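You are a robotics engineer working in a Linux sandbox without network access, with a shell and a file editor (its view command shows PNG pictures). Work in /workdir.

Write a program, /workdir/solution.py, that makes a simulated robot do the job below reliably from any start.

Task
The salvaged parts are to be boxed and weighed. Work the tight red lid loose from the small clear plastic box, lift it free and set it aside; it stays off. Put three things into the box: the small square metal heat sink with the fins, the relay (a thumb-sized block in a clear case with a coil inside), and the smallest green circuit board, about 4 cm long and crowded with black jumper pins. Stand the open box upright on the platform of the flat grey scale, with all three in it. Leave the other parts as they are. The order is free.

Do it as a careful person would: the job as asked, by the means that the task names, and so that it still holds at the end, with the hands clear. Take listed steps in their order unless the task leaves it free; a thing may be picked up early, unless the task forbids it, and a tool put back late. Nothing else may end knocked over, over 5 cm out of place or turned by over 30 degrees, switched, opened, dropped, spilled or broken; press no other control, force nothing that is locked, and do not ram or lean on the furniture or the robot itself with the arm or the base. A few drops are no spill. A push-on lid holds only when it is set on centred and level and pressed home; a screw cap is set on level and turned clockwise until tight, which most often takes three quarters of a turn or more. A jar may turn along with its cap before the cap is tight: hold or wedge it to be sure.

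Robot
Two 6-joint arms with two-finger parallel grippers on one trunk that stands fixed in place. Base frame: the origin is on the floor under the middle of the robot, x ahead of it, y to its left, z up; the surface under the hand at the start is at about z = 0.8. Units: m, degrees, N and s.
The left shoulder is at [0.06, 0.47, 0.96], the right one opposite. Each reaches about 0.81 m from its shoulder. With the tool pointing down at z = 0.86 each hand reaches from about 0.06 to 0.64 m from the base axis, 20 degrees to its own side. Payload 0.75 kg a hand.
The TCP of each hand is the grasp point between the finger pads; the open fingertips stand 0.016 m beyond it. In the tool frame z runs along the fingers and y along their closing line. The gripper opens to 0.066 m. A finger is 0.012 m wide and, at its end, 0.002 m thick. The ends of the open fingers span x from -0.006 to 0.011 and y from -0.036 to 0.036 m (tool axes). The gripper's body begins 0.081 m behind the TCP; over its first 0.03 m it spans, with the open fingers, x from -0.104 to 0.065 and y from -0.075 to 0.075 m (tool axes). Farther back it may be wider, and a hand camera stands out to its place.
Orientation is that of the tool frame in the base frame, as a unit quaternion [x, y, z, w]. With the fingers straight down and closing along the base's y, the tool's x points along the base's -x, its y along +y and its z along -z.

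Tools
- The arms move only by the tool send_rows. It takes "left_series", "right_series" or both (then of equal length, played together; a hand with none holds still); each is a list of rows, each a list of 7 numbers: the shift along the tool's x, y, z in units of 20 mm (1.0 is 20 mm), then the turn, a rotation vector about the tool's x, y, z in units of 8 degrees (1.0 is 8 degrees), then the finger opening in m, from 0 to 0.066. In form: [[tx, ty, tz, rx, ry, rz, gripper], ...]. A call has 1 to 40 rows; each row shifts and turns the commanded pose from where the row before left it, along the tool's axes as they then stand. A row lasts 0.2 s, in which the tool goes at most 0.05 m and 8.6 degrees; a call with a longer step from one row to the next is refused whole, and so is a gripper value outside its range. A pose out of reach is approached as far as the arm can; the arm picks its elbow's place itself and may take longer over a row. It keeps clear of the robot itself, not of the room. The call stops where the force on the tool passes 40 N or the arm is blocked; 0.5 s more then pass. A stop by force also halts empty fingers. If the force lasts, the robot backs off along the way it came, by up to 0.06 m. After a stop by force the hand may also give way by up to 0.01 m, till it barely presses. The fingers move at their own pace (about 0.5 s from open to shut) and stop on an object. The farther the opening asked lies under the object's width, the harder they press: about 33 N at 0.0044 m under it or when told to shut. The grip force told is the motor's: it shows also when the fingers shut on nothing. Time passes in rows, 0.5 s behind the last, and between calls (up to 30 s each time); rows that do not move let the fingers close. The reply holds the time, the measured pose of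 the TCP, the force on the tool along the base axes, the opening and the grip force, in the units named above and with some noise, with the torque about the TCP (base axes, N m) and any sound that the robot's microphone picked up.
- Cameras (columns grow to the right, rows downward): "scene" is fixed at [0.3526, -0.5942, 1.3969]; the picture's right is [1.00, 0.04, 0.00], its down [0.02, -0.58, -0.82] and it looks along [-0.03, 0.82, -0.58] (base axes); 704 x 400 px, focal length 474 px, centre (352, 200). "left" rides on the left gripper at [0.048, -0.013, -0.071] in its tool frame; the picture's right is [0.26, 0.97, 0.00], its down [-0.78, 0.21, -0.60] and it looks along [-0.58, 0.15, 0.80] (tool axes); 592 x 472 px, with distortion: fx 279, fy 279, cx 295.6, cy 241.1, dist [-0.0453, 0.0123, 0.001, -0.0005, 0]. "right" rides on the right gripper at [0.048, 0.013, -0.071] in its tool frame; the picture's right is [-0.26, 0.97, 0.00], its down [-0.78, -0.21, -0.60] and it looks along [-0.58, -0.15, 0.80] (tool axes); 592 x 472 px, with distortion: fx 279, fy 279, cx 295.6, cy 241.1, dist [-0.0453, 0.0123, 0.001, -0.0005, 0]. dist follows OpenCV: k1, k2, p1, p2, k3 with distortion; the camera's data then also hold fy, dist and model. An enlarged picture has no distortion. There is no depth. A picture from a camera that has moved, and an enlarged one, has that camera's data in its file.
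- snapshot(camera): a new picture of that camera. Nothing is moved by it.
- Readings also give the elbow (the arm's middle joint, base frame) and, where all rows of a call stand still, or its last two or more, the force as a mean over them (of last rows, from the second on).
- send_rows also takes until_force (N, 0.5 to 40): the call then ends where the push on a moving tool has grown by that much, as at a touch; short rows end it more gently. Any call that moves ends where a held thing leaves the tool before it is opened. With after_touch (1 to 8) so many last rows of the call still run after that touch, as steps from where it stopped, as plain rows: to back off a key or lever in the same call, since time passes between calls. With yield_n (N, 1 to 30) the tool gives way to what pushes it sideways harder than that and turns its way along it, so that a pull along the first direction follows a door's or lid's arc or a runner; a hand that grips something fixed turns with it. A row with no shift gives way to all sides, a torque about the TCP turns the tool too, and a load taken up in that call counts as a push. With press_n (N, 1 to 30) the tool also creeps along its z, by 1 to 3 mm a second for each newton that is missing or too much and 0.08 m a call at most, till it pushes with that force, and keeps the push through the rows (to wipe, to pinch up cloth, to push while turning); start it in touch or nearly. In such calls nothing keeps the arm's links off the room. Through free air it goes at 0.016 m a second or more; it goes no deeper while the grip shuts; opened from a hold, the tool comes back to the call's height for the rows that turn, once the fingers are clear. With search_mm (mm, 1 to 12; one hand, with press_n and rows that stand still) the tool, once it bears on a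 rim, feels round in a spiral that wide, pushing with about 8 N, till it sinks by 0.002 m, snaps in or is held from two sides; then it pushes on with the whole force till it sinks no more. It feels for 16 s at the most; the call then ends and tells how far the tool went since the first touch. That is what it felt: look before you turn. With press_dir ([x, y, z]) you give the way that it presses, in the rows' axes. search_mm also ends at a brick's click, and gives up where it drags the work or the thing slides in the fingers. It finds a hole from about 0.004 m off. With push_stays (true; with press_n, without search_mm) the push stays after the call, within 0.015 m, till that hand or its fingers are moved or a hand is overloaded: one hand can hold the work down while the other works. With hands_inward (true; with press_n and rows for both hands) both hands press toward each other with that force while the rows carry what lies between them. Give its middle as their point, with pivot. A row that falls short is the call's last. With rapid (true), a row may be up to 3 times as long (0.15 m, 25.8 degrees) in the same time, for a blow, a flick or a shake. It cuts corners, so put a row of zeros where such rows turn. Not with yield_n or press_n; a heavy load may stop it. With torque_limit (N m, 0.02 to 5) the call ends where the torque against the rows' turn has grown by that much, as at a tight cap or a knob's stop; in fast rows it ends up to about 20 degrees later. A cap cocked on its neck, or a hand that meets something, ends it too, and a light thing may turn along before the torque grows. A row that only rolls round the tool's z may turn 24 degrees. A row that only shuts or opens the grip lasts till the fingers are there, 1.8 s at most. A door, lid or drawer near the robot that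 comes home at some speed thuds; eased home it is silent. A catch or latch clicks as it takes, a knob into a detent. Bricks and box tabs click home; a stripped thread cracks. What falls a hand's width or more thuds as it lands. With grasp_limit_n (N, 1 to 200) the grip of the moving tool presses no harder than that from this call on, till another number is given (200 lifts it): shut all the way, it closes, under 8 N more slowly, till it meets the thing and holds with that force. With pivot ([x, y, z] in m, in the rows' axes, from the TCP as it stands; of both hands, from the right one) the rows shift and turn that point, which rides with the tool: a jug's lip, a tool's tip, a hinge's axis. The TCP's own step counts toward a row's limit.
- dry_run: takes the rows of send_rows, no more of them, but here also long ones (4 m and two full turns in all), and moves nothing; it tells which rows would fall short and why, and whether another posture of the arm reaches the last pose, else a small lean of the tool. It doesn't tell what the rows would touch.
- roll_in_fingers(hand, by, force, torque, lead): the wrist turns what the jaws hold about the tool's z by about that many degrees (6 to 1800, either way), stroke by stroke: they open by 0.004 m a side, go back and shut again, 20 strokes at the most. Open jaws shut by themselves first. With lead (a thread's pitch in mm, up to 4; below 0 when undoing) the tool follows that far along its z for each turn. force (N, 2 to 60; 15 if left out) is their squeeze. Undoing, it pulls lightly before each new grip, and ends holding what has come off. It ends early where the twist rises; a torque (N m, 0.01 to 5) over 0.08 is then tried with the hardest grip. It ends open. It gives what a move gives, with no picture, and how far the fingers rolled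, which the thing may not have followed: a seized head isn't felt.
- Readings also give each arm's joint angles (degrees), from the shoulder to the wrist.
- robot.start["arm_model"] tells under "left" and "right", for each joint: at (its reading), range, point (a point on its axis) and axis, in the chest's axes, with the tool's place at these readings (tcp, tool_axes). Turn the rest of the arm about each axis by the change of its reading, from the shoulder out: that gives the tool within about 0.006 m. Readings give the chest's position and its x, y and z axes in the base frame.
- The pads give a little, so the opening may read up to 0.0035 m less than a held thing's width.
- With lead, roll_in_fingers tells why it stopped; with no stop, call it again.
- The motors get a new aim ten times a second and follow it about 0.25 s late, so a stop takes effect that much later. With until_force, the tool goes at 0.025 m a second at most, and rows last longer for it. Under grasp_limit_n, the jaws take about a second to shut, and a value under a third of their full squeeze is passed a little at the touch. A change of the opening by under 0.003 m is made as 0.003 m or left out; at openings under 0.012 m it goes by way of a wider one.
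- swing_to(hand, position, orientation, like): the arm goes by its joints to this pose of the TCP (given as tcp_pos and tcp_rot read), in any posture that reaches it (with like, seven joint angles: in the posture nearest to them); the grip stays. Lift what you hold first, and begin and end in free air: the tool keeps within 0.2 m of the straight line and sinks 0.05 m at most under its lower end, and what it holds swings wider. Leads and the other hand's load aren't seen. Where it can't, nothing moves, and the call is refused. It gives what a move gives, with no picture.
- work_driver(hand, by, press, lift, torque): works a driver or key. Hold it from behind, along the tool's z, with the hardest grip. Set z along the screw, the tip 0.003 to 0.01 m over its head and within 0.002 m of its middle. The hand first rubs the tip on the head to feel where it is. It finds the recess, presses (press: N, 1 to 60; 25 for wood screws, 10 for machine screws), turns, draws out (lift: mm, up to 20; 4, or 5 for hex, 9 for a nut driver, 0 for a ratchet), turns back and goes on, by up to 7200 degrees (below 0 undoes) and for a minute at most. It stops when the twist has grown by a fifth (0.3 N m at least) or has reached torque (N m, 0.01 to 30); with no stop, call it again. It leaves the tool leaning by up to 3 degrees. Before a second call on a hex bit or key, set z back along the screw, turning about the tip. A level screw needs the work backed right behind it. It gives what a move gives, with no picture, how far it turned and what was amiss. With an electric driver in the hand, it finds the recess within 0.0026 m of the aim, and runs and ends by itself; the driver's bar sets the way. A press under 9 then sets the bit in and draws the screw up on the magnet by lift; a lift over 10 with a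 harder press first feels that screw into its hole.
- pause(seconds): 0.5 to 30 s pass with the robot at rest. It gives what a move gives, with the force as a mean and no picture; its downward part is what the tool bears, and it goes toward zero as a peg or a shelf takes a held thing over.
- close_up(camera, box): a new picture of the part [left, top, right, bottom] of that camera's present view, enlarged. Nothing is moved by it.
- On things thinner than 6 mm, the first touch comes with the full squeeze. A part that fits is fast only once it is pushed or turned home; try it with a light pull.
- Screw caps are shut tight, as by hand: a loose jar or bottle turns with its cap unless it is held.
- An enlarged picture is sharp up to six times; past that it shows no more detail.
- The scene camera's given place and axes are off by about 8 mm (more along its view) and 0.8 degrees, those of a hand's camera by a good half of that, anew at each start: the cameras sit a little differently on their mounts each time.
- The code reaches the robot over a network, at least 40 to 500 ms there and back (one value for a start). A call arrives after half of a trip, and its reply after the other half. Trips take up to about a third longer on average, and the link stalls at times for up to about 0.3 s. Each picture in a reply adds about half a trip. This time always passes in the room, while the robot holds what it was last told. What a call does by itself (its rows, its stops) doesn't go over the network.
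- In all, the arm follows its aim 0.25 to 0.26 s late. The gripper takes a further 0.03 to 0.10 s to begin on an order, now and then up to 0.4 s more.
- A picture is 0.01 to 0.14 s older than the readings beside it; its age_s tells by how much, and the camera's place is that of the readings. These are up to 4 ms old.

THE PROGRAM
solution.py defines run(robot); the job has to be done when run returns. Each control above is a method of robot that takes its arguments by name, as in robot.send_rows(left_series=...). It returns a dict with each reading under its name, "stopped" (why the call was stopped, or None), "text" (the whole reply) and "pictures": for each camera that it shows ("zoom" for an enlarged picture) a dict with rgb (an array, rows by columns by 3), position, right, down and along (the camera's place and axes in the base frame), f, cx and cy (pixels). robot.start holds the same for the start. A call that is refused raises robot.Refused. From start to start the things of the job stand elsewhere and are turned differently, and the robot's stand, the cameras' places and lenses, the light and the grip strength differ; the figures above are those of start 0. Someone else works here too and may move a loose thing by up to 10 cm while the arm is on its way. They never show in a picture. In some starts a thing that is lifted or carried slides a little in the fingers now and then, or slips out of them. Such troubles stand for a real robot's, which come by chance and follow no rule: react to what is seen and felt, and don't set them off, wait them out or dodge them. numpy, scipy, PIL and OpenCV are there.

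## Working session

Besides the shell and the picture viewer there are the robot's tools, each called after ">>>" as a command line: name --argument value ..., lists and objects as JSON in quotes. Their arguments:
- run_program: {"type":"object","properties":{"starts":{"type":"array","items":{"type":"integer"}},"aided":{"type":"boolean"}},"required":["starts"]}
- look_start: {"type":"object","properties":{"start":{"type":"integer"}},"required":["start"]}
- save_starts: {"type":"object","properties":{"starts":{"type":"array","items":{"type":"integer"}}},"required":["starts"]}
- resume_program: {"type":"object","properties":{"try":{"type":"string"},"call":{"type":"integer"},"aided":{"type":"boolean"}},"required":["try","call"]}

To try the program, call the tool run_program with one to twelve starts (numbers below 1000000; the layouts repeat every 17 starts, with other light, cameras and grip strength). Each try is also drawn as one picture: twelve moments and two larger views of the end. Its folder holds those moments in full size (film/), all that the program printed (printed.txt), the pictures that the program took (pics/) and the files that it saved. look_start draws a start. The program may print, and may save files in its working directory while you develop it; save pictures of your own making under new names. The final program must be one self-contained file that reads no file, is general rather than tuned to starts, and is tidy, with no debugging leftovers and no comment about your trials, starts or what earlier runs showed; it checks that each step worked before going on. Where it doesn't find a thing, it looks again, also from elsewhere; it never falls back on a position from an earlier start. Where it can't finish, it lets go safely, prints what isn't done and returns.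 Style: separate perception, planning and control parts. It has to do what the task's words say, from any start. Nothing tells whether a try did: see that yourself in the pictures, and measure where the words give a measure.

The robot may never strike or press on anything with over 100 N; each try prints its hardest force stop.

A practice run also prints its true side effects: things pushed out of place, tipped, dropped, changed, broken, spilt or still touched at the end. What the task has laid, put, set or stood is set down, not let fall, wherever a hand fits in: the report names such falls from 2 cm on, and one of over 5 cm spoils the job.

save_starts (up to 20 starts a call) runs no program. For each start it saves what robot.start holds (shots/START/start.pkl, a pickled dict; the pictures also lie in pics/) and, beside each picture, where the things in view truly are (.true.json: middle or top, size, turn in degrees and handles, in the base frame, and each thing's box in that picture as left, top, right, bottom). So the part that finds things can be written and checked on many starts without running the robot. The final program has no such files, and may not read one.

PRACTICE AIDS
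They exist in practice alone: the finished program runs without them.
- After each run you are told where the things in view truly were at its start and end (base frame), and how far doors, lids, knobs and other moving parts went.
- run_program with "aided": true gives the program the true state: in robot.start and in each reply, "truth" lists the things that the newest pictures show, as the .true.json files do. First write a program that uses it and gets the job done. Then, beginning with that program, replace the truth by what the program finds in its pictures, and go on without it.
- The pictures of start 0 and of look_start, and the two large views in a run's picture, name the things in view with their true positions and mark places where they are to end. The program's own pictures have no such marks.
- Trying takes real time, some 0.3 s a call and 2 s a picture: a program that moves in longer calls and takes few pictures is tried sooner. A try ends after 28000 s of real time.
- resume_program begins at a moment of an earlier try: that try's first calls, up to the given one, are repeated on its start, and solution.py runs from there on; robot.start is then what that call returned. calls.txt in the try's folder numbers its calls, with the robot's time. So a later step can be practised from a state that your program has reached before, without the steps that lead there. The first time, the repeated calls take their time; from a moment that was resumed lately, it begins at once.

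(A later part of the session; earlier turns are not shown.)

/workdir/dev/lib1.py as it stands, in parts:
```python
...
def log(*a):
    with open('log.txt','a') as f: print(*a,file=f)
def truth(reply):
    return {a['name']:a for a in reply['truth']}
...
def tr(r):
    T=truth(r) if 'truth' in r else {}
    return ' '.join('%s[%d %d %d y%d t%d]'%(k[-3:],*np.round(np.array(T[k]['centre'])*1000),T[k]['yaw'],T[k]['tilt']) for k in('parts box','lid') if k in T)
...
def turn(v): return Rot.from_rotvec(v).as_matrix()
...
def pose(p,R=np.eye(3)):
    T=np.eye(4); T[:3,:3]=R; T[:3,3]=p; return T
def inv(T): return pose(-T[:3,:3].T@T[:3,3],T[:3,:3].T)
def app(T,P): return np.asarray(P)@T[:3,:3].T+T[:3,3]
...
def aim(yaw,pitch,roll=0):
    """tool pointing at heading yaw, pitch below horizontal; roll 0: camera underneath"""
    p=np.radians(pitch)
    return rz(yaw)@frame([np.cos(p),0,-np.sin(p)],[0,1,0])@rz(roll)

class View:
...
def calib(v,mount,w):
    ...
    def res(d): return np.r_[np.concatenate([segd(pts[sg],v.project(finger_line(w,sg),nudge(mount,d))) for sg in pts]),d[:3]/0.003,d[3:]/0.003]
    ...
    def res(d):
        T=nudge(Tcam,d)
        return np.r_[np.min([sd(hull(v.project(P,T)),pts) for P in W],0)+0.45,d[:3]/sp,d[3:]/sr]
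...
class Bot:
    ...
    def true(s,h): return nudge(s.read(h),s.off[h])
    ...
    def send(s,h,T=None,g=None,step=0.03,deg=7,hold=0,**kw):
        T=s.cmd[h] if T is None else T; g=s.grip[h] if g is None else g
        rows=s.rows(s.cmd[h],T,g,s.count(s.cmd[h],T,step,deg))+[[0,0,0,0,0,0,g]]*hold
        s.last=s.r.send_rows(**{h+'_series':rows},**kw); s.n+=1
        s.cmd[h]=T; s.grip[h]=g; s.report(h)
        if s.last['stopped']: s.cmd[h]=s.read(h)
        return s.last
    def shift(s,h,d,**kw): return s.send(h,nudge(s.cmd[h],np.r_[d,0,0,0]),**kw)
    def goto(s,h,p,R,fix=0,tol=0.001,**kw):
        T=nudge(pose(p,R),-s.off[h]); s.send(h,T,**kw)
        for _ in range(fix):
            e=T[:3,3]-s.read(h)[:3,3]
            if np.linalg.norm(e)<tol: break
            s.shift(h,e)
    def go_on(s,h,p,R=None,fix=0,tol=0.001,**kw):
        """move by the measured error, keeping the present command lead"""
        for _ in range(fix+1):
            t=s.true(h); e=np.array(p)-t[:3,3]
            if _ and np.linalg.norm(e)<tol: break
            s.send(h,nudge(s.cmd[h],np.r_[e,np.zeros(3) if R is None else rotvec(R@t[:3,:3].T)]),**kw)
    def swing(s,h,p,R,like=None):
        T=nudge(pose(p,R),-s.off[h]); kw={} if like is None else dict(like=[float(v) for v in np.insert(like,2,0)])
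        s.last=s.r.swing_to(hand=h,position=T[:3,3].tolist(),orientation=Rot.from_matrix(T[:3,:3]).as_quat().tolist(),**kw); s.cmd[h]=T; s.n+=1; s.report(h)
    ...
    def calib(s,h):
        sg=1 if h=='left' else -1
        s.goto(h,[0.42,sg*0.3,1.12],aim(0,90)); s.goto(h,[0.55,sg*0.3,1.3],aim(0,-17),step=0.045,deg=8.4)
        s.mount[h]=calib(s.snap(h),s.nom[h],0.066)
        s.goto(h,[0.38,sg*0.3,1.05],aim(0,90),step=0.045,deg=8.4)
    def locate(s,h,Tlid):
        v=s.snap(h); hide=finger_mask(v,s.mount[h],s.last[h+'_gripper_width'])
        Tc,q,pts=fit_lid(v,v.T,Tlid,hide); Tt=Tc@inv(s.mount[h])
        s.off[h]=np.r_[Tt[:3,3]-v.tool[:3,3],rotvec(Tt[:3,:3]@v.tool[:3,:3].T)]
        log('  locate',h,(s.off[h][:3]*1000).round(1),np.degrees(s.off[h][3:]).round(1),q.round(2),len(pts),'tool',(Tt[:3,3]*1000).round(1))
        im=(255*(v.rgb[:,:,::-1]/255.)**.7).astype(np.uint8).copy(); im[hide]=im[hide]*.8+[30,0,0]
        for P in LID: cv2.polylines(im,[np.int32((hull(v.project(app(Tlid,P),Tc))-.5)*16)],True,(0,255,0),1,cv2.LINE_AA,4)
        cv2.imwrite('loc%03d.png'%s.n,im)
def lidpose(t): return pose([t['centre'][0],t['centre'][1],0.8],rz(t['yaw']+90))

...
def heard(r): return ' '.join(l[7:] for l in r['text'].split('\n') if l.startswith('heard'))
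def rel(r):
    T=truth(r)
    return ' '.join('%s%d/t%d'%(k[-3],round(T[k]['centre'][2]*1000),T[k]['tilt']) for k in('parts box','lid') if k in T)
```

```bash
cd /workdir && cat > dev/e11.py <<'EOF'
TR=[(p,y,z) for p in (35,42,48) for y in (39,44) for z in (19,23)]
def run(robot):
    b=Bot(robot); T=truth(robot.start); L=lidpose(T['lid']); c0=L[:3,3].copy()
    b.calib('left'); b.calib('right')
    for (pitch,y,z) in TR:
        T=truth(b.last); L=lidpose(T['lid']); yaw=T['lid']['yaw']
        if T['lid']['centre'][2]>0.852: return
        P=lambda *p: app(L,np.array(p)/1000)
        RL=aim(yaw,pitch); RR=aim(yaw+180,40)
        b.goto('left',P(0,130,130),aim(yaw,55),g=0.066); b.goto('right',P(0,-105,55),RR)
        b.goto('left',P(0,100,55),RL)
        b.locate('left',L); b.locate('right',L); b.go_on('right',P(0,-98,50),RR,fix=1); b.locate('right',L)
        def state():
            Lb=lidpose(truth(b.last)['parts box']); t=b.true('left')
            return '%s w%.1f f%.0f F%s %s'%((app(inv(Lb),t[:3,3])*1000).round().astype(int),b.last['left_gripper_width']*1000,b.last['left_finger_force'],np.round(b.last['left_wrist_force']).astype(int),rel(b.last))
        b.go_on('left',P(0,80,z),RL,fix=1)
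        b.go_on('right',P(0,-70,44),RR,fix=1,step=0.01); b.send('right',g=0,hold=4)
        for k in range(3):
            b.go_on('left',P(0,y-2*k,z),RL,step=0.01,fix=1); s0=state(); h0=heard(b.last)
            b.send('left',g=0.052,hold=3); hs=h0+'/'+heard(b.last)
            res((pitch,y,z,k),s0,'->',state(),hs,(b.last['stopped'] or '')[:30])
            b.send('left',g=0.066,hold=3); hs+=heard(b.last)
            if 'pop' in hs: break
        b.go_on('left',P(0,110,z+5),RL,step=0.01)
        T=truth(b.last); d=c0-np.array(T['lid']['centre']); s1=rel(b.last)
        b.send('right',g=0.066,hold=3); hs+='|'+heard(b.last)
        b.go_on('right',P(0,-110,55),RR)
        res('                    end',s1,tr(b.last),hs)
        T=truth(b.last); L=lidpose(T['lid'])
        if T['lid']['centre'][2]>0.855: return
        b.goto('left',P(0,110,120),aim(yaw,55))
        if T['lid']['centre'][2]>0.8515:
            b.goto('left',P(0,0,110),aim(-45,85),g=0.0)
            b.go_on('left',P(0,0,80)); b.shift('left',[0,0,-0.028],step=0.004); res('                    press',tr(b.last),heard(b.last))
            b.goto('left',P(0,0,130),aim(-45,85))
EOF
cat dev/lib1.py dev/e11.py > solution.py
```

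```text
(no output)
```

>>> run_program --starts '[13,14]' --aided true

```text
start 13: the program ran to its end; ended at 525 s after 354 calls; force stops 6, the hardest at 40 N; side effects: none; picture: runs/018_start13/film.png
truly, at the start (base frame, m): parts box middle [0.42, 0.08, 0.826], turned -90.0 degrees; heat sink middle [0.421, 0.323, 0.807], turned 51.0 degrees; jumper board middle [0.56, 0.223, 0.811], turned 60.0 degrees; clear relay middle [0.598, 0.092, 0.812], turned -83.0 degrees; parts scale pan top [0.398, -0.15, 0.818], turned -90.0 degrees; lid middle [0.42, 0.08, 0.851], turned -90.0 degrees; parts scale middle [0.38, -0.15, 0.809], turned -90.0 degrees; chip tester power switch middle [0.567, 0.494, 0.845], slid to 0.0 (shut 0.0, open 0.012); parts scale tare button middle [0.294, -0.205, 0.819], slid to -0.0 (shut 0.0, open 0.002); chip tester middle [0.595, 0.52, 0.828], turned -90.0 degrees; tin signal modulator middle [0.578, -0.043, 0.813], turned -98.0 degrees; 20-pin memory chip marked 006 middle [0.554, 0.05, 0.805], turned -102.0 degrees; red wire middle [0.581, -0.067, 0.803]; 20-pin memory chip marked 005 middle [0.564, 0.049, 0.805], turned -112.0 degrees; printer port bracket middle [0.627, 0.178, 0.813], turned -82.0 degrees; orange wire middle [0.589, -0.066, 0.805]
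truly, at the end (base frame, m): parts box middle [0.432, 0.045, 0.826], turned -62.0 degrees; heat sink middle [0.421, 0.323, 0.807], turned 51.0 degrees; jumper board middle [0.56, 0.223, 0.811], turned 60.0 degrees; clear relay middle [0.598, 0.092, 0.812], turned -83.0 degrees; glue flake middle [0.521, -0.067, 0.802], turned -70.0 degrees; lid middle [0.432, 0.045, 0.851], turned -63.0 degrees; tin signal modulator middle [0.578, -0.043, 0.813], turned -98.0 degrees; red wire middle [0.581, -0.067, 0.803]; orange wire middle [0.589, -0.066, 0.805]; blue wire middle [0.59, -0.081, 0.804]; 20-pin memory chip marked 006 middle [0.554, 0.05, 0.805], turned -102.0 degrees; black wire middle [0.601, -0.072, 0.807]; 20-pin memory chip marked 005 middle [0.564, 0.049, 0.805], turned -112.0 degrees; black wire middle [0.602, -0.084, 0.808]; parts scale middle [0.38, -0.15, 0.809], turned -90.0 degrees; 16-pin memory chip middle [0.578, 0.046, 0.805], turned -98.0 degrees
truly, parts that move: chip tester power switch slides from 0 (shut) to 12 (open) mm: 0 at the start, 0 to 0 on the way, 0 at the end; parts scale tare button slides from 0 (shut) to 2 (open) mm: -0 at the start, -0 to -0 on the way, -0 at the end; cell contact slider slides from 0 (shut) to 7 (open) mm: 0 at the start, 0 to 0 on the way, 0 at the end; cell tester load key slides from 0 (shut) to 2 (open) mm: -0 at the start, -0 to -0 on the way, -0 at the end

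start 14: the program ran to its end; ended at 275 s after 184 calls; force stops 2, the hardest at 40 N; side effects: none; picture: runs/018_start14/film.png
truly, at the start (base frame, m): parts box middle [0.42, -0.02, 0.826], turned -90.0 degrees; heat sink middle [0.382, 0.253, 0.807], turned -175.0 degrees; jumper board middle [0.537, 0.071, 0.811], turned -87.0 degrees; clear relay middle [0.598, -0.008, 0.812], turned -83.0 degrees; parts scale pan top [0.398, -0.25, 0.818], turned -90.0 degrees; lid middle [0.42, -0.02, 0.851], turned -90.0 degrees; parts scale middle [0.38, -0.25, 0.809], turned -90.0 degrees; parts scale tare button middle [0.294, -0.305, 0.819], slid to -0.0 (shut 0.0, open 0.002); 20-pin memory chip marked 006 middle [0.554, -0.049, 0.805], turned -102.0 degrees; tin signal modulator middle [0.578, -0.143, 0.813], turned -98.0 degrees; 20-pin memory chip marked 005 middle [0.564, -0.05, 0.805], turned -112.0 degrees; red wire middle [0.581, -0.167, 0.803]; orange wire middle [0.589, -0.166, 0.805]; 16-pin memory chip middle [0.578, -0.054, 0.805], turned -98.0 degrees; blue wire middle [0.59, -0.181, 0.804]; edge connector adapter middle [0.55, 0.002, 0.804], turned -95.0 degrees
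truly, at the end (base frame, m): parts box middle [0.431, -0.052, 0.826], turned -67.0 degrees; heat sink middle [0.382, 0.253, 0.807], turned -175.0 degrees; jumper board middle [0.537, 0.071, 0.811], turned -87.0 degrees; clear relay middle [0.598, -0.008, 0.812], turned -83.0 degrees; parts scale pan top [0.398, -0.25, 0.818], turned -90.0 degrees; glue flake middle [0.521, -0.167, 0.802], turned -70.0 degrees; lid middle [0.431, -0.052, 0.853], turned -67.0 degrees; tin signal modulator middle [0.578, -0.143, 0.813], turned -98.0 degrees; red wire middle [0.581, -0.167, 0.803]; orange wire middle [0.589, -0.166, 0.805]; blue wire middle [0.59, -0.181, 0.804]; black wire middle [0.601, -0.172, 0.807]; parts scale middle [0.38, -0.25, 0.809], turned -90.0 degrees; black wire middle [0.602, -0.184, 0.808]; 20-pin memory chip marked 006 middle [0.554, -0.049, 0.805], turned -102.0 degrees; 20-pin memory chip marked 005 middle [0.564, -0.05, 0.805], turned -112.0 degrees
truly, parts that move: parts scale tare button slides from 0 (shut) to 2 (open) mm: -0 at the start, -0 to -0 on the way, -0 at the end; chip tester power switch slides from 0 (shut) to 12 (open) mm: 0 at the start, 0 to 0 on the way, 0 at the end; cell contact slider slides from 0 (shut) to 7 (open) mm: 0 at the start, 0 to 0 on the way, 0 at the end; cell tester load key slides from 0 (shut) to 2 (open) mm: -0 at the start, -0 to -0 on the way, -0 at the end
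```

```bash
cd /workdir && for d in runs/018*; do echo $d; cat $d/res.txt; done
```

```text
runs/018_start13
(35, 39, 19, 0) [-1 45 22] w66.0 f0 F[-12  11   6] b826/t0 l851/t0 -> [-1 53 20] w50.2 f7 F[-2  2 -1] b826/t0 l851/t0 / stopped in row 2 (left hand): 
(35, 39, 19, 1) [ 0 44 20] w66.0 f1 F[-14  15   8] b826/t0 l851/t0 -> [-2 44 20] w63.4 f31 F[-5 12  6] b827/t0 l852/t0 / 
(35, 39, 19, 2) [-1 44 20] w66.0 f0 F[ 3 14  6] b826/t0 l851/t0 -> [-1 45 20] w64.0 f33 F[ 4 15  5] b826/t0 l851/t0 / 
                    end b827/t0 l852/t0 box[421 78 826 y-90 t0] lid[421 78 851 y-90 t0] /|
(35, 39, 23, 0) [ 2 43 22] w66.0 f0 F[-14  13   8] b827/t0 l851/t0 -> [ 4 45 22] w61.7 f28 F[-5  9  7] b826/t0 l853/t2 pop/ 
                    end b826/t0 l854/t2 box[422 75 826 y-88 t0] lid[422 75 853 y-88 t0] pop/|
                    press box[423 74 826 y-88 t0] lid[423 74 851 y-88 t0] snap
(35, 44, 19, 0) [ 0 47 22] w66.0 f0 F[-12   7   5] b826/t0 l851/t0 -> [ 1 52 21] w50.8 f2 F[-4  2  2] b826/t0 l851/t0 / stopped in row 2 (left hand): 
(35, 44, 19, 1) [ 1 43 21] w66.0 f1 F[-14  10   7] b826/t0 l851/t0 -> [ 4 44 20] w62.0 f30 F[-4  8  6] b826/t0 l851/t0 / 
(35, 44, 19, 2) [ 1 42 20] w66.0 f0 F[4 3 6] b827/t0 l851/t0 -> [ 2 43 19] w63.0 f31 F[6 4 6] b826/t0 l852/t1 pop/ 
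                    end b826/t0 l854/t1 box[422 73 826 y-85 t0] lid[423 73 853 y-85 t0] pop/|
                    press box[423 72 826 y-85 t0] lid[423 72 851 y-85 t0] snap
(35, 44, 23, 0) [ 0 44 22] w66.0 f0 F[-14  10   6] b826/t0 l851/t0 -> [ 2 45 22] w62.0 f29 F[-12  13   5] b826/t0 l851/t0 / 
(35, 44, 23, 1) [ 0 43 22] w66.0 f0 F[-6  9  7] b826/t0 l851/t0 -> [ 1 44 22] w63.7 f29 F[-5 10  4] b826/t0 l851/t0 / 
(35, 44, 23, 2) [ 1 43 22] w66.0 f0 F[-7 15  4] b826/t0 l851/t0 -> [ 1 44 22] w63.7 f28 F[-2 10  5] b826/t0 l851/t0 / 
                    end b826/t0 l851/t0 box[422 73 826 y-82 t0] lid[422 73 851 y-83 t0] /|
(42, 39, 19, 0) [ 2 43 23] w66.0 f0 F[-11  10   6] b826/t0 l851/t0 -> [ 1 51 20] w50.5 f2 F[-3  2  0] b826/t0 l851/t0 / stopped in row 4 (left hand): 
(42, 39, 19, 1) [ 1 43 21] w66.0 f0 F[-10  15   7] b826/t0 l851/t0 -> [ 4 45 21] w61.1 f27 F[-13  15   7] b827/t0 l852/t0 / 
(42, 39, 19, 2) [ 2 41 21] w66.0 f0 F[-2  6  8] b827/t0 l852/t0 -> [ 3 42 21] w62.7 f31 F[-4  7  8] b827/t0 l852/t0 / 
                    end b827/t1 l852/t1 box[421 68 826 y-78 t0] lid[421 68 851 y-79 t0] /|
(42, 39, 23, 0) [ 0 43 22] w66.0 f0 F[-16  15   8] b826/t0 l851/t0 -> [ 3 44 21] w62.0 f29 F[-5 11  6] b826/t0 l851/t0 / 
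(42, 39, 23, 1) [ 2 42 22] w66.0 f0 F[-1 10  4] b826/t0 l851/t0 -> [ 2 43 22] w63.0 f33 F[0 8 3] b826/t0 l851/t0 / 
(42, 39, 23, 2) [ 1 42 22] w66.0 f0 F[-5 11  3] b826/t0 l851/t0 -> [ 2 42 22] w63.7 f31 F[-2 13  3] b826/t0 l851/t0 / 
                    end b827/t0 l852/t0 box[419 67 826 y-75 t0] lid[419 67 851 y-75 t0] /|
(42, 44, 19, 0) [ 1 47 24] w66.0 f0 F[-12   8   6] b826/t0 l851/t0 -> [ 0 52 22] w50.8 f0 F[-4  2  0] b826/t0 l851/t0 / stopped in row 2 (left hand): 
(42, 44, 19, 1) [ 0 44 21] w65.7 f0 F[-10  10   6] b826/t0 l851/t0 -> [ 0 50 20] w53.5 f9 F[-6 10  9] b827/t0 l852/t0 / 
(42, 44, 19, 2) [-2 46 21] w65.7 f0 F[-9  8  9] b826/t0 l852/t0 -> [ 0 50 21] w53.5 f10 F[-7 11  6] b827/t0 l852/t0 / 
                    end b827/t0 l852/t0 box[422 63 826 y-74 t0] lid[422 63 851 y-74 t0] /|
(42, 44, 23, 0) [ 1 43 23] w66.0 f0 F[-11  10   5] b826/t0 l851/t0 -> [ 2 44 22] w62.4 f34 F[-10  11   9] b826/t0 l851/t0 / 
(42, 44, 23, 1) [-1 44 23] w65.7 f0 F[-9 13  7] b826/t0 l852/t0 -> [ 1 49 21] w52.8 f4 F[-5 13  6] b826/t0 l852/t0 / 
(42, 44, 23, 2) [-3 47 21] w66.0 f0 F[-12  14   4] b826/t0 l851/t0 -> [ 0 51 21] w52.1 f0 F[-5  1  1] b826/t0 l852/t0 / stopped in row 3 (left hand): 
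                    end b826/t0 l851/t0 box[430 56 826 y-72 t0] lid[430 56 851 y-73 t0] /|
(48, 39, 19, 0) [ 0 42 21] w66.0 f0 F[-12  18  14] b826/t0 l851/t0 -> [ 1 41 21] w65.0 f31 F[-12  19  11] b826/t0 l851/t0 / 
(48, 39, 19, 1) [ 1 40 21] w66.0 f0 F[ 4 12 13] b826/t0 l852/t0 -> [ 1 41 21] w65.3 f33 F[ 0 13 13] b826/t0 l851/t0 / 
(48, 39, 19, 2) [ 1 39 21] w66.0 f0 F[-4 19 14] b826/t0 l851/t0 -> [ 1 40 21] w65.3 f31 F[-3 19 18] b826/t0 l851/t0 / 
                    end b827/t1 l852/t1 box[427 60 826 y-70 t0] lid[427 60 851 y-71 t0] /|
(48, 39, 23, 0) [ 1 41 22] w66.0 f0 F[-11  16  10] b826/t0 l851/t0 -> [ 3 43 22] w62.0 f29 F[-9 13  9] b826/t0 l852/t0 / 
(48, 39, 23, 1) [ 2 41 22] w66.0 f0 F[-5  9  5] b826/t0 l852/t0 -> [ 3 42 22] w63.4 f32 F[-4  8  6] b826/t0 l851/t0 / 
(48, 39, 23, 2) [ 1 41 21] w66.0 f0 F[-8  8  5] b826/t0 l851/t0 -> [ 3 43 21] w62.4 f30 F[-10  12   4] b826/t0 l851/t0 / 
                    end b827/t1 l852/t1 box[427 57 826 y-66 t0] lid[427 57 851 y-67 t0] /|
(48, 44, 19, 0) [-1 48 23] w66.0 f0 F[-10  10   5] b826/t0 l851/t0 -> [ 2 50 21] w50.2 f0 F[-3  3 -1] b826/t0 l851/t0 / stopped in row 2 (left hand): 
(48, 44, 19, 1) [ 0 44 21] w66.0 f0 F[-11  13  11] b826/t0 l851/t0 -> [ 2 48 21] w53.1 f8 F[-8 11 11] b827/t0 l852/t0 / 
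(48, 44, 19, 2) [ 2 42 21] w65.7 f0 F[-6 10 10] b827/t0 l852/t0 -> [ 5 47 21] w53.5 f11 F[-8 11 10] b827/t1 l852/t1 / 
                    end b827/t1 l852/t1 box[425 52 826 y-62 t0] lid[425 52 851 y-62 t0] /|
(48, 44, 23, 0) [-2 45 21] w66.0 f0 F[-9  9  6] b826/t0 l851/t0 -> [-1 49 21] w51.8 f0 F[-2  0  0] b826/t0 l852/t0 / stopped in row 3 (left hand): 
(48, 44, 23, 1) [-2 48 22] w65.7 f0 F[-6  8  4] b826/t0 l851/t0 -> [-1 49 22] w52.1 f2 F[-6  7  2] b826/t0 l852/t0 / 
(48, 44, 23, 2) [-2 44 25] w66.0 f0 F[-10   7   8] b826/t0 l851/t0 -> [-1 50 23] w50.8 f0 F[-2  1 -1] b826/t0 l851/t0 /pop stopped in row 2 (left hand): 
                    end b826/t0 l851/t0 box[432 45 826 y-62 t0] lid[432 45 851 y-63 t0] /pop|snap
runs/018_start14
(35, 39, 19, 0) [ 1 45 20] w66.0 f0 F[-15  25  15] b826/t0 l851/t0 -> [ 3 46 20] w61.6 f28 F[-14  23  14] b826/t0 l851/t0 / 
                    end b826/t0 l854/t2 box[417 -20 826 y-85 t0] lid[417 -20 853 y-85 t0] /pop|
                    press box[418 -21 826 y-85 t0] lid[418 -21 851 y-85 t0] 
(35, 39, 23, 0) [ 0 43 21] w66.0 f0 F[-14  20   8] b826/t0 l853/t2 -> [ 2 46 21] w61.4 f28 F[-9 16  8] b826/t0 l854/t2 / 
(35, 39, 23, 1) [ 0 42 21] w66.0 f0 F[-7  8  1] b826/t0 l855/t3 -> [ 2 43 20] w62.1 f30 F[-6  9  2] b826/t0 l855/t3 / 
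(35, 39, 23, 2) [ 0 41 21] w66.0 f0 F[-3  8  1] b826/t0 l856/t4 -> [ 2 42 21] w63.3 f32 F[-2  9  1] b827/t0 l857/t5 / 
                    end b826/t0 l857/t5 box[418 -25 826 y-80 t0] lid[418 -25 853 y-80 t0] /|
                    press box[419 -26 826 y-81 t0] lid[419 -26 851 y-81 t0] snap
(35, 44, 19, 0) [ 1 46 24] w66.0 f0 F[-11  10   6] b826/t0 l851/t0 -> [ 2 53 21] w51.1 f2 F[-1  1  0] b826/t0 l851/t0 / stopped in row 2 (left hand): 
(35, 44, 19, 1) [ 1 44 20] w66.0 f0 F[-11  14   9] b826/t0 l851/t0 -> [ 4 46 21] w60.5 f28 F[-8 10 10] b827/t1 l852/t1 / 
(35, 44, 19, 2) [ 4 45 20] w66.0 f0 F[-8 11  8] b827/t1 l852/t1 -> [ 4 47 20] w60.0 f26 F[-9 11  9] b827/t1 l852/t1 / 
                    end b828/t1 l853/t1 box[419 -32 826 y-75 t0] lid[419 -32 851 y-75 t0] /|
(35, 44, 23, 0) [-1 46 23] w66.0 f0 F[-11  15   8] b826/t0 l851/t0 -> [ 0 53 19] w52.7 f0 F[ 2 -2  1] b826/t0 l852/t0 / stopped in row 1 (left hand): 
(35, 44, 23, 1) [-4 50 21] w65.8 f1 F[-8 10  0] b826/t0 l852/t0 -> [-1 52 21] w52.4 f2 F[-4  7  1] b827/t0 l852/t0 / 
(35, 44, 23, 2) [-2 48 25] w66.0 f0 F[-2  6  1] b827/t0 l852/t0 -> [-1 53 25] w52.2 f6 F[-4  7  2] b827/t1 l852/t1 / 
                    end b827/t0 l852/t0 box[426 -39 826 y-74 t0] lid[426 -39 851 y-74 t0] /|
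(42, 39, 19, 0) [ 1 45 24] w66.0 f0 F[-12  16   8] b826/t0 l851/t0 -> [ 1 53 21] w51.3 f2 F[ 4 -3 -1] b826/t0 l852/t0 / stopped in row 3 (left hand): 
(42, 39, 19, 1) [-2 46 20] w66.0 f0 F[-11  15   9] b826/t0 l851/t0 -> [ 2 52 21] w52.2 f1 F[ 4 -4  0] b827/t1 l852/t1 / stopped in row 4 (left hand): 
(42, 39, 19, 2) [-3 50 21] w66.0 f0 F[2 0 2] b827/t1 l852/t1 -> [ 3 52 21] w52.2 f0 F[ 3 -4  0] b827/t1 l852/t1 / stopped in row 2 (left hand): 
                    end b827/t1 l852/t1 box[435 -54 826 y-70 t0] lid[435 -54 851 y-70 t0] /|
(42, 39, 23, 0) [ 0 43 20] w66.0 f0 F[-12  20   7] b826/t0 l851/t0 -> [ 0 43 20] w65.1 f31 F[-10  18   8] b826/t0 l851/t0 / 
(42, 39, 23, 1) [ 0 42 21] w66.0 f1 F[ 0 12  1] b827/t1 l852/t1 -> [ 1 41 20] w65.3 f31 F[-4 12  2] b827/t0 l852/t0 / 
(42, 39, 23, 2) [ 1 42 22] w66.0 f0 F[-3 14  3] b827/t1 l852/t1 -> [ 1 42 22] w65.5 f32 F[-8 18  2] b827/t1 l853/t1 / 
                    end b826/t0 l856/t3 box[431 -52 826 y-67 t0] lid[431 -51 853 y-67 t0] /|
                    press box[431 -52 826 y-67 t0] lid[431 -52 853 y-67 t0] snap
```

```bash
cd /workdir && for f in e5 e6 e7 e7b e8 e9; do echo "=== $f"; cat dev/$f.py | cut -c1-200; done | head -170
```

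```text
=== e5
def res(*a):
    with open('res.txt','a') as f: print(*a,file=f)
def heard(r): return ' '.join(l for l in r['text'].split('\n') if l.startswith('heard'))
def run(robot):
    b=Bot(robot); T=truth(robot.start); L=lidpose(T['lid']); c0=L[:3,3].copy()
    b.calib('left'); b.calib('right')
    first=True
    for (g,z,lift) in [(0.0,24,0),(0.056,24,0),(0.03,24,0),(0.0,24,1),(0.056,24,1),(0.056,24,-1)]:
        T=truth(b.last); L=lidpose(T['lid']); yaw=T['lid']['yaw']
        P=lambda *p: app(L,np.array(p)/1000)
        RL=aim(yaw,35); RR=aim(yaw+180,33)
        if first:
            b.goto('left',P(0,130,130),aim(yaw,55)); b.goto('right',P(0,-130,130),aim(yaw+180,55))
            b.goto('left',P(0,105,60),RL); b.goto('right',P(0,-110,55),RR); first=False
        b.locate('left',L); b.go_on('left',P(0,100,48),RL,fix=1); b.locate('left',L)
        b.locate('right',L); b.go_on('right',P(0,-105,50),RR,fix=1); b.locate('right',L)
        b.send('right',g=g,hold=2)
        b.go_on('right',P(0,-85,z),RR,fix=1)
        b.go_on('left',P(0,70,44),RL,fix=1,step=0.01)
        b.send('left',g=0,hold=4)
        y0={0:-68,0.03:-66,0.056:-55}[g]
        b.go_on('right',P(0,y0,z),RR,step=0.01)
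        res((g,z,lift),tr(b.last),b.last['left_gripper_width'])
        cl,cr=b.cmd['left'].copy(),b.cmd['right'].copy()
        for i in range(8):
            b.shift('right',L[:3,1]*0.005,step=0.005); hs=heard(b.last); st=b.last['stopped']
            b.shift('left',-L[:3,1]*0.004+[0,0,0.004*lift],step=0.005); hs+=heard(b.last); st=st or b.last['stopped']
            res('   ',i,'L',(app(inv(L),b.true('left')[:3,3])*1000).round(0),'R',(app(inv(L),b.true('right')[:3,3])*1000).round(0),np.round(b.last['left_wrist_force']),np.round(b.last['right_wrist_for
            if 'pop' in hs or st: break
        b.send('right',cr); b.send('left',cl)
        b.go_on('right',P(0,-110,55),RR); b.send('right',g=0.066)
        b.send('left',g=0.066,hold=3); hs=heard(b.last)
        b.go_on('left',P(0,110,60),RL)
        res('    end',tr(b.last),hs)
        T=truth(b.last); L=lidpose(T['lid'])
        b.goto('left',P(0,100,120),aim(yaw,55))
        b.goto('left',P(0,0,110),aim(-45,85),g=0.0)
        b.go_on('left',P(0,0,80)); b.shift('left',[0,0,-0.03],step=0.004); res('    press',tr(b.last),heard(b.last))
        b.goto('left',P(0,0,130),aim(-45,85)); b.goto('left',P(0,130,130),aim(yaw,55),g=0.066); b.goto('left',P(0,105,60),RL)
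=== e6
def res(*a):
    with open('res.txt','a') as f: print(*a,file=f)
def heard(r): return ' '.join(l[7:] for l in r['text'].split('\n') if l.startswith('heard'))
def rel(r):
    T=truth(r); a,l=T['parts box'],T['lid']
    return 'b%d/t%d l%d/t%d'%(round(a['centre'][2]*1000),a['tilt'],round(l['centre'][2]*1000),l['tilt'])
TR=[(35,y,z,0) for z in (27,30,33,37) for y in (46,50,54)]+[(42,y,z,0) for z in (24,28,32) for y in (48,54)]
def run(robot):
    b=Bot(robot); T=truth(robot.start); L=lidpose(T['lid']); c0=L[:3,3].copy()
    b.calib('left')
    b.goto('right',[0.3,-0.3,1.1],aim(0,90))
    h='left'
    for (pitch,y,z,x) in TR:
        T=truth(b.last); L=lidpose(T['lid']); yaw=T['lid']['yaw']; R=aim(yaw,pitch)
        P=lambda *p: app(L,np.array(p)/1000)
        b.goto(h,P(0,130,130),aim(yaw,55),g=0.066)
        b.goto(h,P(0,100,50),R); b.locate(h,L)
        b.go_on(h,P(x,80,z),R,fix=1)
        b.go_on(h,P(x,y,z),R,fix=1,step=0.01)
        def me(): return (app(inv(lidpose(truth(b.last)['parts box'])),b.true(h)[:3,3])*1000).round().astype(int)
        pre=rel(b.last); p0=me(); hs=heard(b.last)
        b.send(h,g=0.0,hold=5); hs+='|'+heard(b.last); s1=(me(),rel(b.last),b.last['left_gripper_width'],b.last['left_finger_force'])
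        T=truth(b.last); d=c0-np.array(T['lid']['centre']); 
        p=b.true(h)[:3,3]; b.go_on(h,p+[d[0],d[1],0.004],aim(-90,pitch),fix=3,tol=0.002,step=0.005); hs+='|'+heard(b.last); s2=rel(b.last)
        b.send(h,g=0.066,hold=3); hs+='|'+heard(b.last)
        b.go_on(h,P(0,110,z+2),R,step=0.01)
        res((pitch,y,z,x),p0,pre,'->',*s1,'up',s2,'open',rel(b.last),hs)
        b.goto(h,P(0,110,120),aim(yaw,55))
        T=truth(b.last); L=lidpose(T['lid'])
        b.goto(h,P(0,0,110),aim(-45,85),g=0.0); 
        b.go_on(h,P(0,0,80)); b.shift(h,[0,0,-0.028],step=0.004)
        res('                                    press',rel(b.last),heard(b.last),b.last['stopped'] or '')
        b.goto(h,P(0,0,130),aim(-45,85))
=== e7
def run(robot):
    b=Bot(robot); T=truth(robot.start); L=lidpose(T['lid']); c0=L[:3,3].copy()
    b.calib('left'); b.calib('right')
    yaw=-90
    for (g,z,push) in [(0.03,23,12),(0.03,23,20),(0.0,23,12),(0.052,23,12),(0.052,23,20),(0.03,27,16),(0.052,28,16),(0.015,20,16)]:
        T=truth(b.last); L=lidpose(T['lid']); yaw=T['lid']['yaw']
        P=lambda *p: app(L,np.array(p)/1000)
        RL=aim(yaw,32); RR=aim(yaw+180,40)
        b.goto('left',P(0,130,130),aim(yaw,55),g=0.066); b.goto('right',P(0,-120,100),RR)
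        b.goto('left',P(0,105,55),RL); b.goto('right',P(0,-105,55),RR)
        b.locate('left',L); b.locate('right',L); b.go_on('right',P(0,-98,50),RR,fix=1); b.locate('right',L)
        b.send('left',g=g,hold=2)
        b.go_on('left',P(0,85,z),RL,fix=1)
        b.go_on('right',P(0,-70,44),RR,fix=1,step=0.01)
        b.send('right',g=0,hold=4)
        y0={0:69,0.015:69,0.03:67,0.052:57}[g]
        b.go_on('left',P(0,y0,z),RL,step=0.01,fix=1)
        cl,cr=b.cmd['left'].copy(),b.cmd['right'].copy()
        def show(i,hs):
            Lb=lidpose(truth(b.last)['parts box']); t=b.true('left')
            res('   ',i,'L',(app(inv(Lb),t[:3,3])*1000).round(0),'p%.0f'%np.degrees(-np.arcsin(t[2,2])),'R',(app(inv(Lb),b.true('right')[:3,3])*1000).round(0),np.round(b.last['left_wrist_force']),np.r
        res((g,z,push)); show('at','')
        b.shift('left',-L[:3,1]*push/1000,step=0.005); hs=heard(b.last); show('push',hs)
        for i in range(5):
            if 'pop' in hs or b.last['stopped']: break
            C=b.cmd['left']; t=b.true('left'); tip=np.array([0,0,0.017])
            Rn=turn(np.radians(5)*L[:3,0])@C[:3,:3]
            b.send('left',pose(app(C,tip)-Rn@tip,Rn),deg=2.5); hs=heard(b.last); show(i,hs)
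        b.send('left',pose(cl[:3,3]+L[:3,1]*0.012,cl[:3,:3]),step=0.01); show('back',heard(b.last))
        b.go_on('left',P(0,100,30),RL)
        b.send('right',g=0.066,hold=3); hs=heard(b.last)
        b.go_on('right',P(0,-110,55),RR)
        res('    end',tr(b.last),hs)
        T=truth(b.last); L=lidpose(T['lid'])
        b.goto('left',P(0,110,120),aim(yaw,55))
        b.goto('left',P(0,0,110),aim(-45,85),g=0.0)
        b.go_on('left',P(0,0,80)); b.shift('left',[0,0,-0.028],step=0.004); res('    press',tr(b.last),heard(b.last))
        b.goto('left',P(0,0,130),aim(-45,85))
=== e7b
def run(robot):
    b=Bot(robot); T=truth(robot.start); L=lidpose(T['lid']); c0=L[:3,3].copy()
    b.calib('left'); b.calib('right')
    for (g,z,push) in [(0.052,23,20),(0.02,23,20)]:
        T=truth(b.last); L=lidpose(T['lid']); yaw=T['lid']['yaw']
        P=lambda *p: app(L,np.array(p)/1000)
        RL=aim(yaw,32); RR=aim(yaw+180,40)
        b.goto('left',P(0,130,130),aim(yaw,55),g=0.066); b.goto('right',P(0,-120,100),RR)
        b.goto('left',P(0,105,55),RL); b.goto('right',P(0,-105,55),RR)
        b.locate('left',L); b.locate('right',L); b.go_on('right',P(0,-98,50),RR,fix=1); b.locate('right',L)
        b.send('left',g=g,hold=2)
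        b.go_on('left',P(0,85,z),RL,fix=1)
        b.go_on('right',P(0,-70,44),RR,fix=1,step=0.01)
        b.send('right',g=0,hold=4)
        y0={0:69,0.02:69,0.03:67,0.052:57}[g]
        b.go_on('left',P(0,y0,z),RL,step=0.01,fix=1)
        cl,cr=b.cmd['left'].copy(),b.cmd['right'].copy()
        def show(i,hs):
            Lb=lidpose(truth(b.last)['parts box']); t=b.true('left')
            res('   ',i,'L',(app(inv(Lb),t[:3,3])*1000).round(0),'p%.0f'%np.degrees(-np.arcsin(t[2,2])),b.last['left_gripper_width'],np.round(b.last['left_wrist_force']),b.last['left_moment'],np.round
            b.snap('left'); b.zoom(P(0,60,30),60)
        res((g,z,push)); show('at','')
        b.shift('left',-L[:3,1]*push/1000,step=0.005); hs=heard(b.last); show('push',hs)
        for i in range(2):
            C=b.cmd['left']; t=b.true('left'); tip=np.array([0,0,0.017])
            Rn=turn(np.radians(12)*L[:3,0])@C[:3,:3]
            b.send('left',pose(app(C,tip)-Rn@tip,Rn),deg=2.5); hs=heard(b.last); show(i,hs)
        b.send('left',pose(cl[:3,3]+L[:3,1]*0.022,cl[:3,:3]),step=0.01)
        b.go_on('left',P(0,100,30),RL)
        b.send('right',g=0.066,hold=3); hs=heard(b.last)
        b.go_on('right',P(0,-110,55),RR)
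=== e8
def run(robot):
    b=Bot(robot); T=truth(robot.start); L=lidpose(T['lid']); c0=L[:3,3].copy()
    b.calib('left'); b.calib('right')
    for (mode,par,act) in [('V',0,'roll'),('S',(22,-2,48),'roll'),('S',(22,-2,48),'lift'),('S',(35,-5,45),'roll'),('S',(35,-5,45),'lift'),('V',0,'roll-'),('S',(12,-1,48),'roll')]:
        T=truth(b.last); L=lidpose(T['lid']); yaw=T['lid']['yaw']
        P=lambda *p: app(L,np.array(p)/1000)
        RL=aim(yaw,35); RR=aim(yaw+180,40)
        b.goto('left',P(0,130,130),aim(yaw,55),g=0.066); b.goto('right',P(0,-120,100),RR)
        b.goto('left',P(0,105,55),RL); b.goto('right',P(0,-105,55),RR)
        b.locate('left',L); b.locate('right',L); b.go_on('right',P(0,-98,50),RR,fix=1); b.locate('right',L)
        def show(i,hs):
            Lb=lidpose(truth(b.last)['parts box']); t=b.true('left')
            res('   ',i,'L',(app(inv(Lb),t[:3,3])*1000).round(0),b.last['left_gripper_width'],np.round(b.last['left_wrist_force']),'R',(app(inv(Lb),b.true('right')[:3,3])*1000).round(0),np.round(b.las
        res((mode,par,act))
        if mode=='V':
            b.send('left',g=0.052,hold=2)
            b.go_on('left',P(0,85,23),RL,fix=1)
            b.go_on('right',P(0,-70,44),RR,fix=1,step=0.01); b.send('right',g=0,hold=4)
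            b.go_on('left',P(0,57,23),RL,step=0.01,fix=1)
            b.shift('left',-L[:3,1]*0.02,step=0.005); hs=heard(b.last); back=L[:3,1]
        else:
            d,x,y=par; RL=aim(yaw+d,35); back=L[:3,:3]@np.array([-np.sin(np.radians(d)),np.cos(np.radians(d)),0])
            tip=P(x,y-14,21)
            b.go_on('left',tip+back*0.075+[0,0,0.027],RL,fix=1); b.locate('left',L)
```

```bash
cd /workdir && cat > dev/harness.py <<'EOF'
class Pop(Exception): pass
class Rig:
    def __init__(s,robot):
        s.b=b=Bot(robot); s.T=truth(robot.start); s.c0=np.array(s.T['lid']['centre']); s.upd()
        s0=b.report
        def rep(h):
            s0(h); s.hs+=heard(b.last); 
            if 'truth' in b.last: s.T.update(truth(b.last))
        s.hs=''; b.report=rep
        b.calib('left'); b.calib('right'); s.latched=True; s.n=0
    def upd(s): s.L=lidpose(s.T['lid']); s.yaw=s.T['lid']['yaw']
    def P(s,*p): return app(s.L,np.array(p)/1000)
    def D(s,*p): return s.L[:3,:3]@np.array(p)/1000
    def state(s):
        b=s.b; Lb=inv(lidpose(s.T['parts box'])); o=''
        for h in('left','right'):
            t=b.true(h)
            o+='%s%s p%.0f w%.0f/%.0f F%s '%(h[0].upper(),(app(Lb,t[:3,3])*1000).round().astype(int),np.degrees(-np.arcsin(t[2,2])),b.last[h+'_gripper_width']*1000,b.last[h+'_finger_force'],np.round(b.last[h+'_wrist_force']).astype(int))
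        a,l=s.T['parts box'],s.T['lid']
        return o+'b%d/t%d/y%d l%d/t%d'%(round(a['centre'][2]*1000)-800,a['tilt'],a['yaw']+90,round(l['centre'][2]*1000)-800,l['tilt'])
    def check(s,tag=''):
        s.tag=tag; log('    STATE',tag,s.state())
        if 'pop' in s.hs or s.b.last['stopped']: raise Pop()
    def ready(s,pitch=35):
        b=s.b; s.upd(); s.RR=aim(s.yaw+180,40)
        b.goto('left',s.P(0,130,130),aim(s.yaw,55),g=0.066); b.goto('right',s.P(0,-105,55),s.RR,g=0.066)
        b.goto('left',s.P(0,102,55),aim(s.yaw,pitch))
        b.locate('left',s.L); b.locate('right',s.L)
        if s.n==0: b.go_on('right',s.P(0,-98,50),s.RR,fix=1); b.locate('right',s.L)
        s.n+=1; s.hs=''
    def flap(s,z=44):
        s.b.go_on('right',s.P(0,-70,z),s.RR,fix=1,step=0.01); s.b.send('right',g=0,hold=4)
    def resync(s,h):
        t=s.b.true(h); s.b.swing(h,t[:3,3]+[0,0,0.02],t[:3,:3])
    def reset(s):
        b=s.b; s.upd()
        b.go_on('left',b.true('left')[:3,3]+s.D(0,45,0),step=0.01); b.go_on('left',s.P(0,125,70),aim(s.yaw,45)); s.resync('left')
        b.send('right',g=0.066,hold=3); s.upd(); b.go_on('right',s.P(0,-112,52),aim(s.yaw+180,40)); s.resync('right')
        for k in range(3):
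            if s.hs.rfind('pop')<=s.hs.rfind('snap'): break
            s.upd(); b.goto('left',s.P(0,110,130),aim(s.yaw,55),g=0)
            b.goto('left',s.P(0,0,110),aim(-45,85)); b.go_on('left',s.P(0,0,80)); b.shift('left',[0,0,-0.026-0.003*k],step=0.004)
            b.goto('left',s.P(0,0,130),aim(-45,85)); b.goto('left',s.P(0,130,130),aim(s.yaw,55),g=0.066)
        else: return False
        s.upd(); e=s.c0-s.T['lid']['centre']
        if s.T['lid']['tilt']>3: return False
        if np.linalg.norm(e[:2])>0.012 or abs(s.yaw+90)>5:
            s.RR=aim(s.yaw+180,40); b.goto('right',s.P(0,-102,52),s.RR); b.locate('right',s.L); s.flap()
            b.go_on('right',b.true('right')[:3,3]+[0,0,0.006],fix=2)
            s.upd(); s.L=pose([s.c0[0],s.c0[1],0.8]); b.go_on('right',s.P(0,-70,50),aim(90,40),fix=1,step=0.01)
            b.go_on('right',s.P(0,-70,44),aim(90,40),fix=2); b.send('right',g=0.066,hold=3); b.go_on('right',s.P(0,-112,52)); s.resync('right')
        return True
    def tilt(s,h,deg,axis,tip=(0,0,0.016),**kw):
        C=s.b.cmd[h]; Rn=turn(np.radians(deg)*np.array(axis))@C[:3,:3]; tip=np.array(tip)
        s.b.send(h,pose(app(C,tip)-Rn@tip,Rn),deg=3,**kw)
    def trial(s,fn,*par):
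        log('=== TRIAL',fn.__name__,par)
        try: fn(s,*par); s.tag='end'
        except Pop: pass
        res('POP' if 'pop' in s.hs else '---',fn.__name__,*par,'@',s.tag,s.state(),'STOP' if s.b.last['stopped'] else '')
        return s.reset()
EOF
cat > dev/e12.py <<'EOF'
def crow(s,w,z,push,p0):
    b=s.b; s.ready(p0); R=aim(s.yaw,p0)
    b.send('left',g=w/1000,hold=1); b.go_on('left',s.P(0,88,z),R,fix=1); s.flap()
    y={0:70,20:66,36:59,42:57}[w]
    b.go_on('left',s.P(0,y,z),R,step=0.01,fix=1); s.check('at')
    b.shift('right',s.D(0,push,0),step=0.005); s.check('rpush')
    b.shift('left',s.D(0,-push,0),step=0.005); s.check('lpush')
    for i in range(7):
        s.tilt('left',5,s.L[:3,0]); s.check(i)
def run(robot):
    s=Rig(robot)
    for par in [(36,21,15,32),(36,21,22,32),(36,26,22,32),(20,25,22,32),(0,29,22,32),(42,20,22,32),(20,28,26,30),(36,24,26,30)]:
        if not s.trial(crow,*par): return
EOF
cat dev/lib1.py dev/harness.py dev/e12.py > solution.py
```

```text
(no output)
```

>>> run_program --starts '[13]' --aided true

```text
start 13: the program ran to its end; ended at 446 s after 322 calls; force stops 6, the hardest at 40 N; side effects: none; picture: runs/019_start13/film.png
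truly, at the start (base frame, m): parts box middle [0.42, 0.08, 0.826], turned -90.0 degrees; heat sink middle [0.421, 0.323, 0.807], turned 51.0 degrees; jumper board middle [0.56, 0.223, 0.811], turned 60.0 degrees; clear relay middle [0.598, 0.092, 0.812], turned -83.0 degrees; parts scale pan top [0.398, -0.15, 0.818], turned -90.0 degrees; lid middle [0.42, 0.08, 0.851], turned -90.0 degrees; parts scale middle [0.38, -0.15, 0.809], turned -90.0 degrees; chip tester power switch middle [0.567, 0.494, 0.845], slid to 0.0 (shut 0.0, open 0.012); parts scale tare button middle [0.294, -0.205, 0.819], slid to -0.0 (shut 0.0, open 0.002); chip tester middle [0.595, 0.52, 0.828], turned -90.0 degrees; tin signal modulator middle [0.578, -0.043, 0.813], turned -98.0 degrees; 20-pin memory chip marked 006 middle [0.554, 0.05, 0.805], turned -102.0 degrees; red wire middle [0.581, -0.067, 0.803]; 20-pin memory chip marked 005 middle [0.564, 0.049, 0.805], turned -112.0 degrees; printer port bracket middle [0.627, 0.178, 0.813], turned -82.0 degrees; orange wire middle [0.589, -0.066, 0.805]
truly, at the end (base frame, m): parts box middle [0.417, 0.08, 0.826], turned -90.0 degrees; heat sink middle [0.42, 0.332, 0.807], turned 49.0 degrees; jumper board middle [0.56, 0.223, 0.811], turned 60.0 degrees; clear relay middle [0.598, 0.092, 0.812], turned -83.0 degrees; lid middle [0.417, 0.08, 0.851], turned -90.0 degrees; parts scale middle [0.38, -0.15, 0.809], turned -90.0 degrees; 20-pin memory chip marked 006 middle [0.554, 0.05, 0.805], turned -102.0 degrees; tin signal modulator middle [0.578, -0.043, 0.813], turned -98.0 degrees; red wire middle [0.581, -0.067, 0.803]; 20-pin memory chip marked 005 middle [0.564, 0.049, 0.805], turned -112.0 degrees; orange wire middle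 [0.589, -0.066, 0.805]; blue wire middle [0.59, -0.081, 0.804]; 16-pin memory chip middle [0.578, 0.046, 0.805], turned -98.0 degrees; black wire middle [0.601, -0.072, 0.807]; edge connector adapter middle [0.55, 0.101, 0.804], turned -95.0 degrees; black wire middle [0.602, -0.084, 0.808]
truly, parts that move: chip tester power switch slides from 0 (shut) to 12 (open) mm: 0 at the start, 0 to 0 on the way, 0 at the end; parts scale tare button slides from 0 (shut) to 2 (open) mm: -0 at the start, -0 to -0 on the way, -0 at the end; cell contact slider slides from 0 (shut) to 7 (open) mm: 0 at the start, 0 to 0 on the way, 0 at the end; cell tester load key slides from 0 (shut) to 2 (open) mm: -0 at the start, -0 to -0 on the way, -0 at the end
```

```bash
cd /workdir && for d in runs/019*; do echo $d; cat $d/res.txt; grep -E "STATE|TRIAL" $d/log.txt | head -24; done
```

```text
runs/019_start13
--- crow 36 21 15 32 @ end L[-3 67 22] p68 w36/0 F[-18  34   6] R[  1 -67  42] p41 w49/33 F[ -1 -24   9] b28/t2/y2 l53/t2 
--- crow 36 21 22 32 @ lpush L[ 0 59 19] p33 w36/2 F[ 4 -3 -1] R[  2 -69  43] p40 w49/32 F[-1 -2  1] b27/t1/y2 l52/t1 STOP
--- crow 36 26 22 32 @ rpush L[-2 63 23] p33 w36/0 F[ 0  2 -1] R[  1 -69  44] p40 w49/33 F[1 2 0] b27/t0/y0 l52/t0 STOP
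--- crow 20 25 22 32 @ end L[-7 68 23] p69 w20/0 F[-18  36   3] R[  2 -66  41] p40 w48/29 F[ -9 -30   7] b27/t1/y1 l52/t1 
--- crow 0 29 22 32 @ 6 L[-2 70 25] p69 w0/0 F[ 6 -3  1] R[  0 -67  43] p41 w49/32 F[ 0  0 -1] b28/t2/y2 l53/t2 STOP
--- crow 42 20 22 32 @ rpush L[-2 56 19] p32 w42/0 F[0 2 0] R[  1 -71  43] p40 w49/33 F[0 0 1] b27/t1/y-1 l52/t1 STOP
--- crow 20 28 26 30 @ lpush L[-6 64 19] p32 w20/1 F[0 2 0] R[  3 -69  43] p41 w49/33 F[ 0 -1  0] b26/t0/y-5 l51/t0 STOP
--- crow 36 24 26 30 @ rpush L[-2 61 21] p31 w36/0 F[-2  2 -1] R[  0 -69  43] p40 w49/33 F[0 1 0] b26/t0/y2 l52/t0 STOP
=== TRIAL crow (36, 21, 15, 32)
    STATE at L[ 0 60 20] p32 w36/0 F[-13  11   6] R[  0 -69  44] p40 w49/33 F[-11 -12   5] b26/t0/y0 l51/t0
    STATE rpush L[-1 60 19] p32 w36/0 F[-9 15  8] R[  1 -69  43] p41 w49/33 F[-19 -29   9] b26/t0/y0 l51/t0
    STATE lpush L[-1 60 20] p33 w36/1 F[-13  27  11] R[  2 -69  44] p41 w49/33 F[-14 -27   9] b27/t0/y0 l52/t0
    STATE 0 L[ 0 59 20] p37 w36/1 F[-10  28  10] R[  1 -69  43] p41 w49/33 F[-11 -29   9] b27/t1/y1 l52/t1
    STATE 1 L[ 0 60 21] p42 w36/0 F[-8 25  8] R[  1 -69  43] p41 w49/33 F[  1 -22  11] b28/t2/y2 l53/t2
    STATE 2 L[-1 62 22] p47 w36/0 F[-7 26 10] R[  1 -68  42] p41 w49/33 F[ -1 -24   9] b28/t2/y2 l53/t2
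    STATE 3 L[-1 63 22] p52 w36/0 F[-6 28 10] R[  1 -68  43] p41 w49/33 F[ -2 -25  11] b28/t2/y2 l53/t2
    STATE 4 L[-2 65 22] p57 w36/0 F[-8 29 10] R[  1 -67  42] p41 w49/33 F[ -3 -26  11] b28/t2/y2 l53/t2
    STATE 5 L[-2 66 22] p63 w36/0 F[-12  31   7] R[  1 -68  42] p41 w49/33 F[  0 -25  10] b28/t2/y2 l53/t2
    STATE 6 L[-3 67 22] p68 w36/0 F[-18  34   6] R[  1 -67  42] p41 w49/33 F[ -1 -24   9] b28/t2/y2 l53/t2
=== TRIAL crow (36, 21, 22, 32)
    STATE at L[ 0 60 20] p32 w36/0 F[-13  10   6] R[  2 -69  44] p40 w49/33 F[-5 -8  4] b27/t0/y0 l52/t0
    STATE rpush L[ 1 59 19] p32 w36/0 F[-10  17   8] R[  1 -69  44] p40 w49/33 F[-18 -33  11] b26/t0/y2 l52/t0
    STATE lpush L[ 0 59 19] p33 w36/2 F[ 4 -3 -1] R[  2 -69  43] p40 w49/32 F[-1 -2  1] b27/t1/y2 l52/t1
=== TRIAL crow (36, 26, 22, 32)
    STATE at L[-1 64 24] p32 w36/0 F[-11  15   5] R[  0 -70  44] p40 w49/33 F[-11 -13   6] b27/t0/y-1 l52/t0
    STATE rpush L[-2 63 23] p33 w36/0 F[ 0  2 -1] R[  1 -69  44] p40 w49/33 F[1 2 0] b27/t0/y0 l52/t0
=== TRIAL crow (20, 25, 22, 32)
    STATE at L[-2 66 23] p32 w20/0 F[-13   7   6] R[  1 -70  43] p40 w49/33 F[-6 -7  4] b26/t0/y-2 l51/t0
    STATE rpush L[-8 65 22] p32 w20/1 F[-8 16  5] R[  2 -70  43] p40 w49/33 F[-15 -29   9] b26/t0/y-3 l51/t0
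    STATE lpush L[-4 63 19] p33 w21/2 F[-13  33   9] R[  2 -70  43] p40 w49/34 F[-12 -30   9] b26/t0/y-4 l51/t0
    STATE 0 L[-4 63 20] p37 w21/2 F[-6 32  6] R[  2 -69  43] p40 w49/33 F[-10 -30  10] b26/t0/y-4 l51/t0
    STATE 1 L[-5 64 21] p42 w20/0 F[-3 30  5] R[  1 -69  42] p40 w49/33 F[ -9 -29  11] b27/t0/y-3 l52/t0
```

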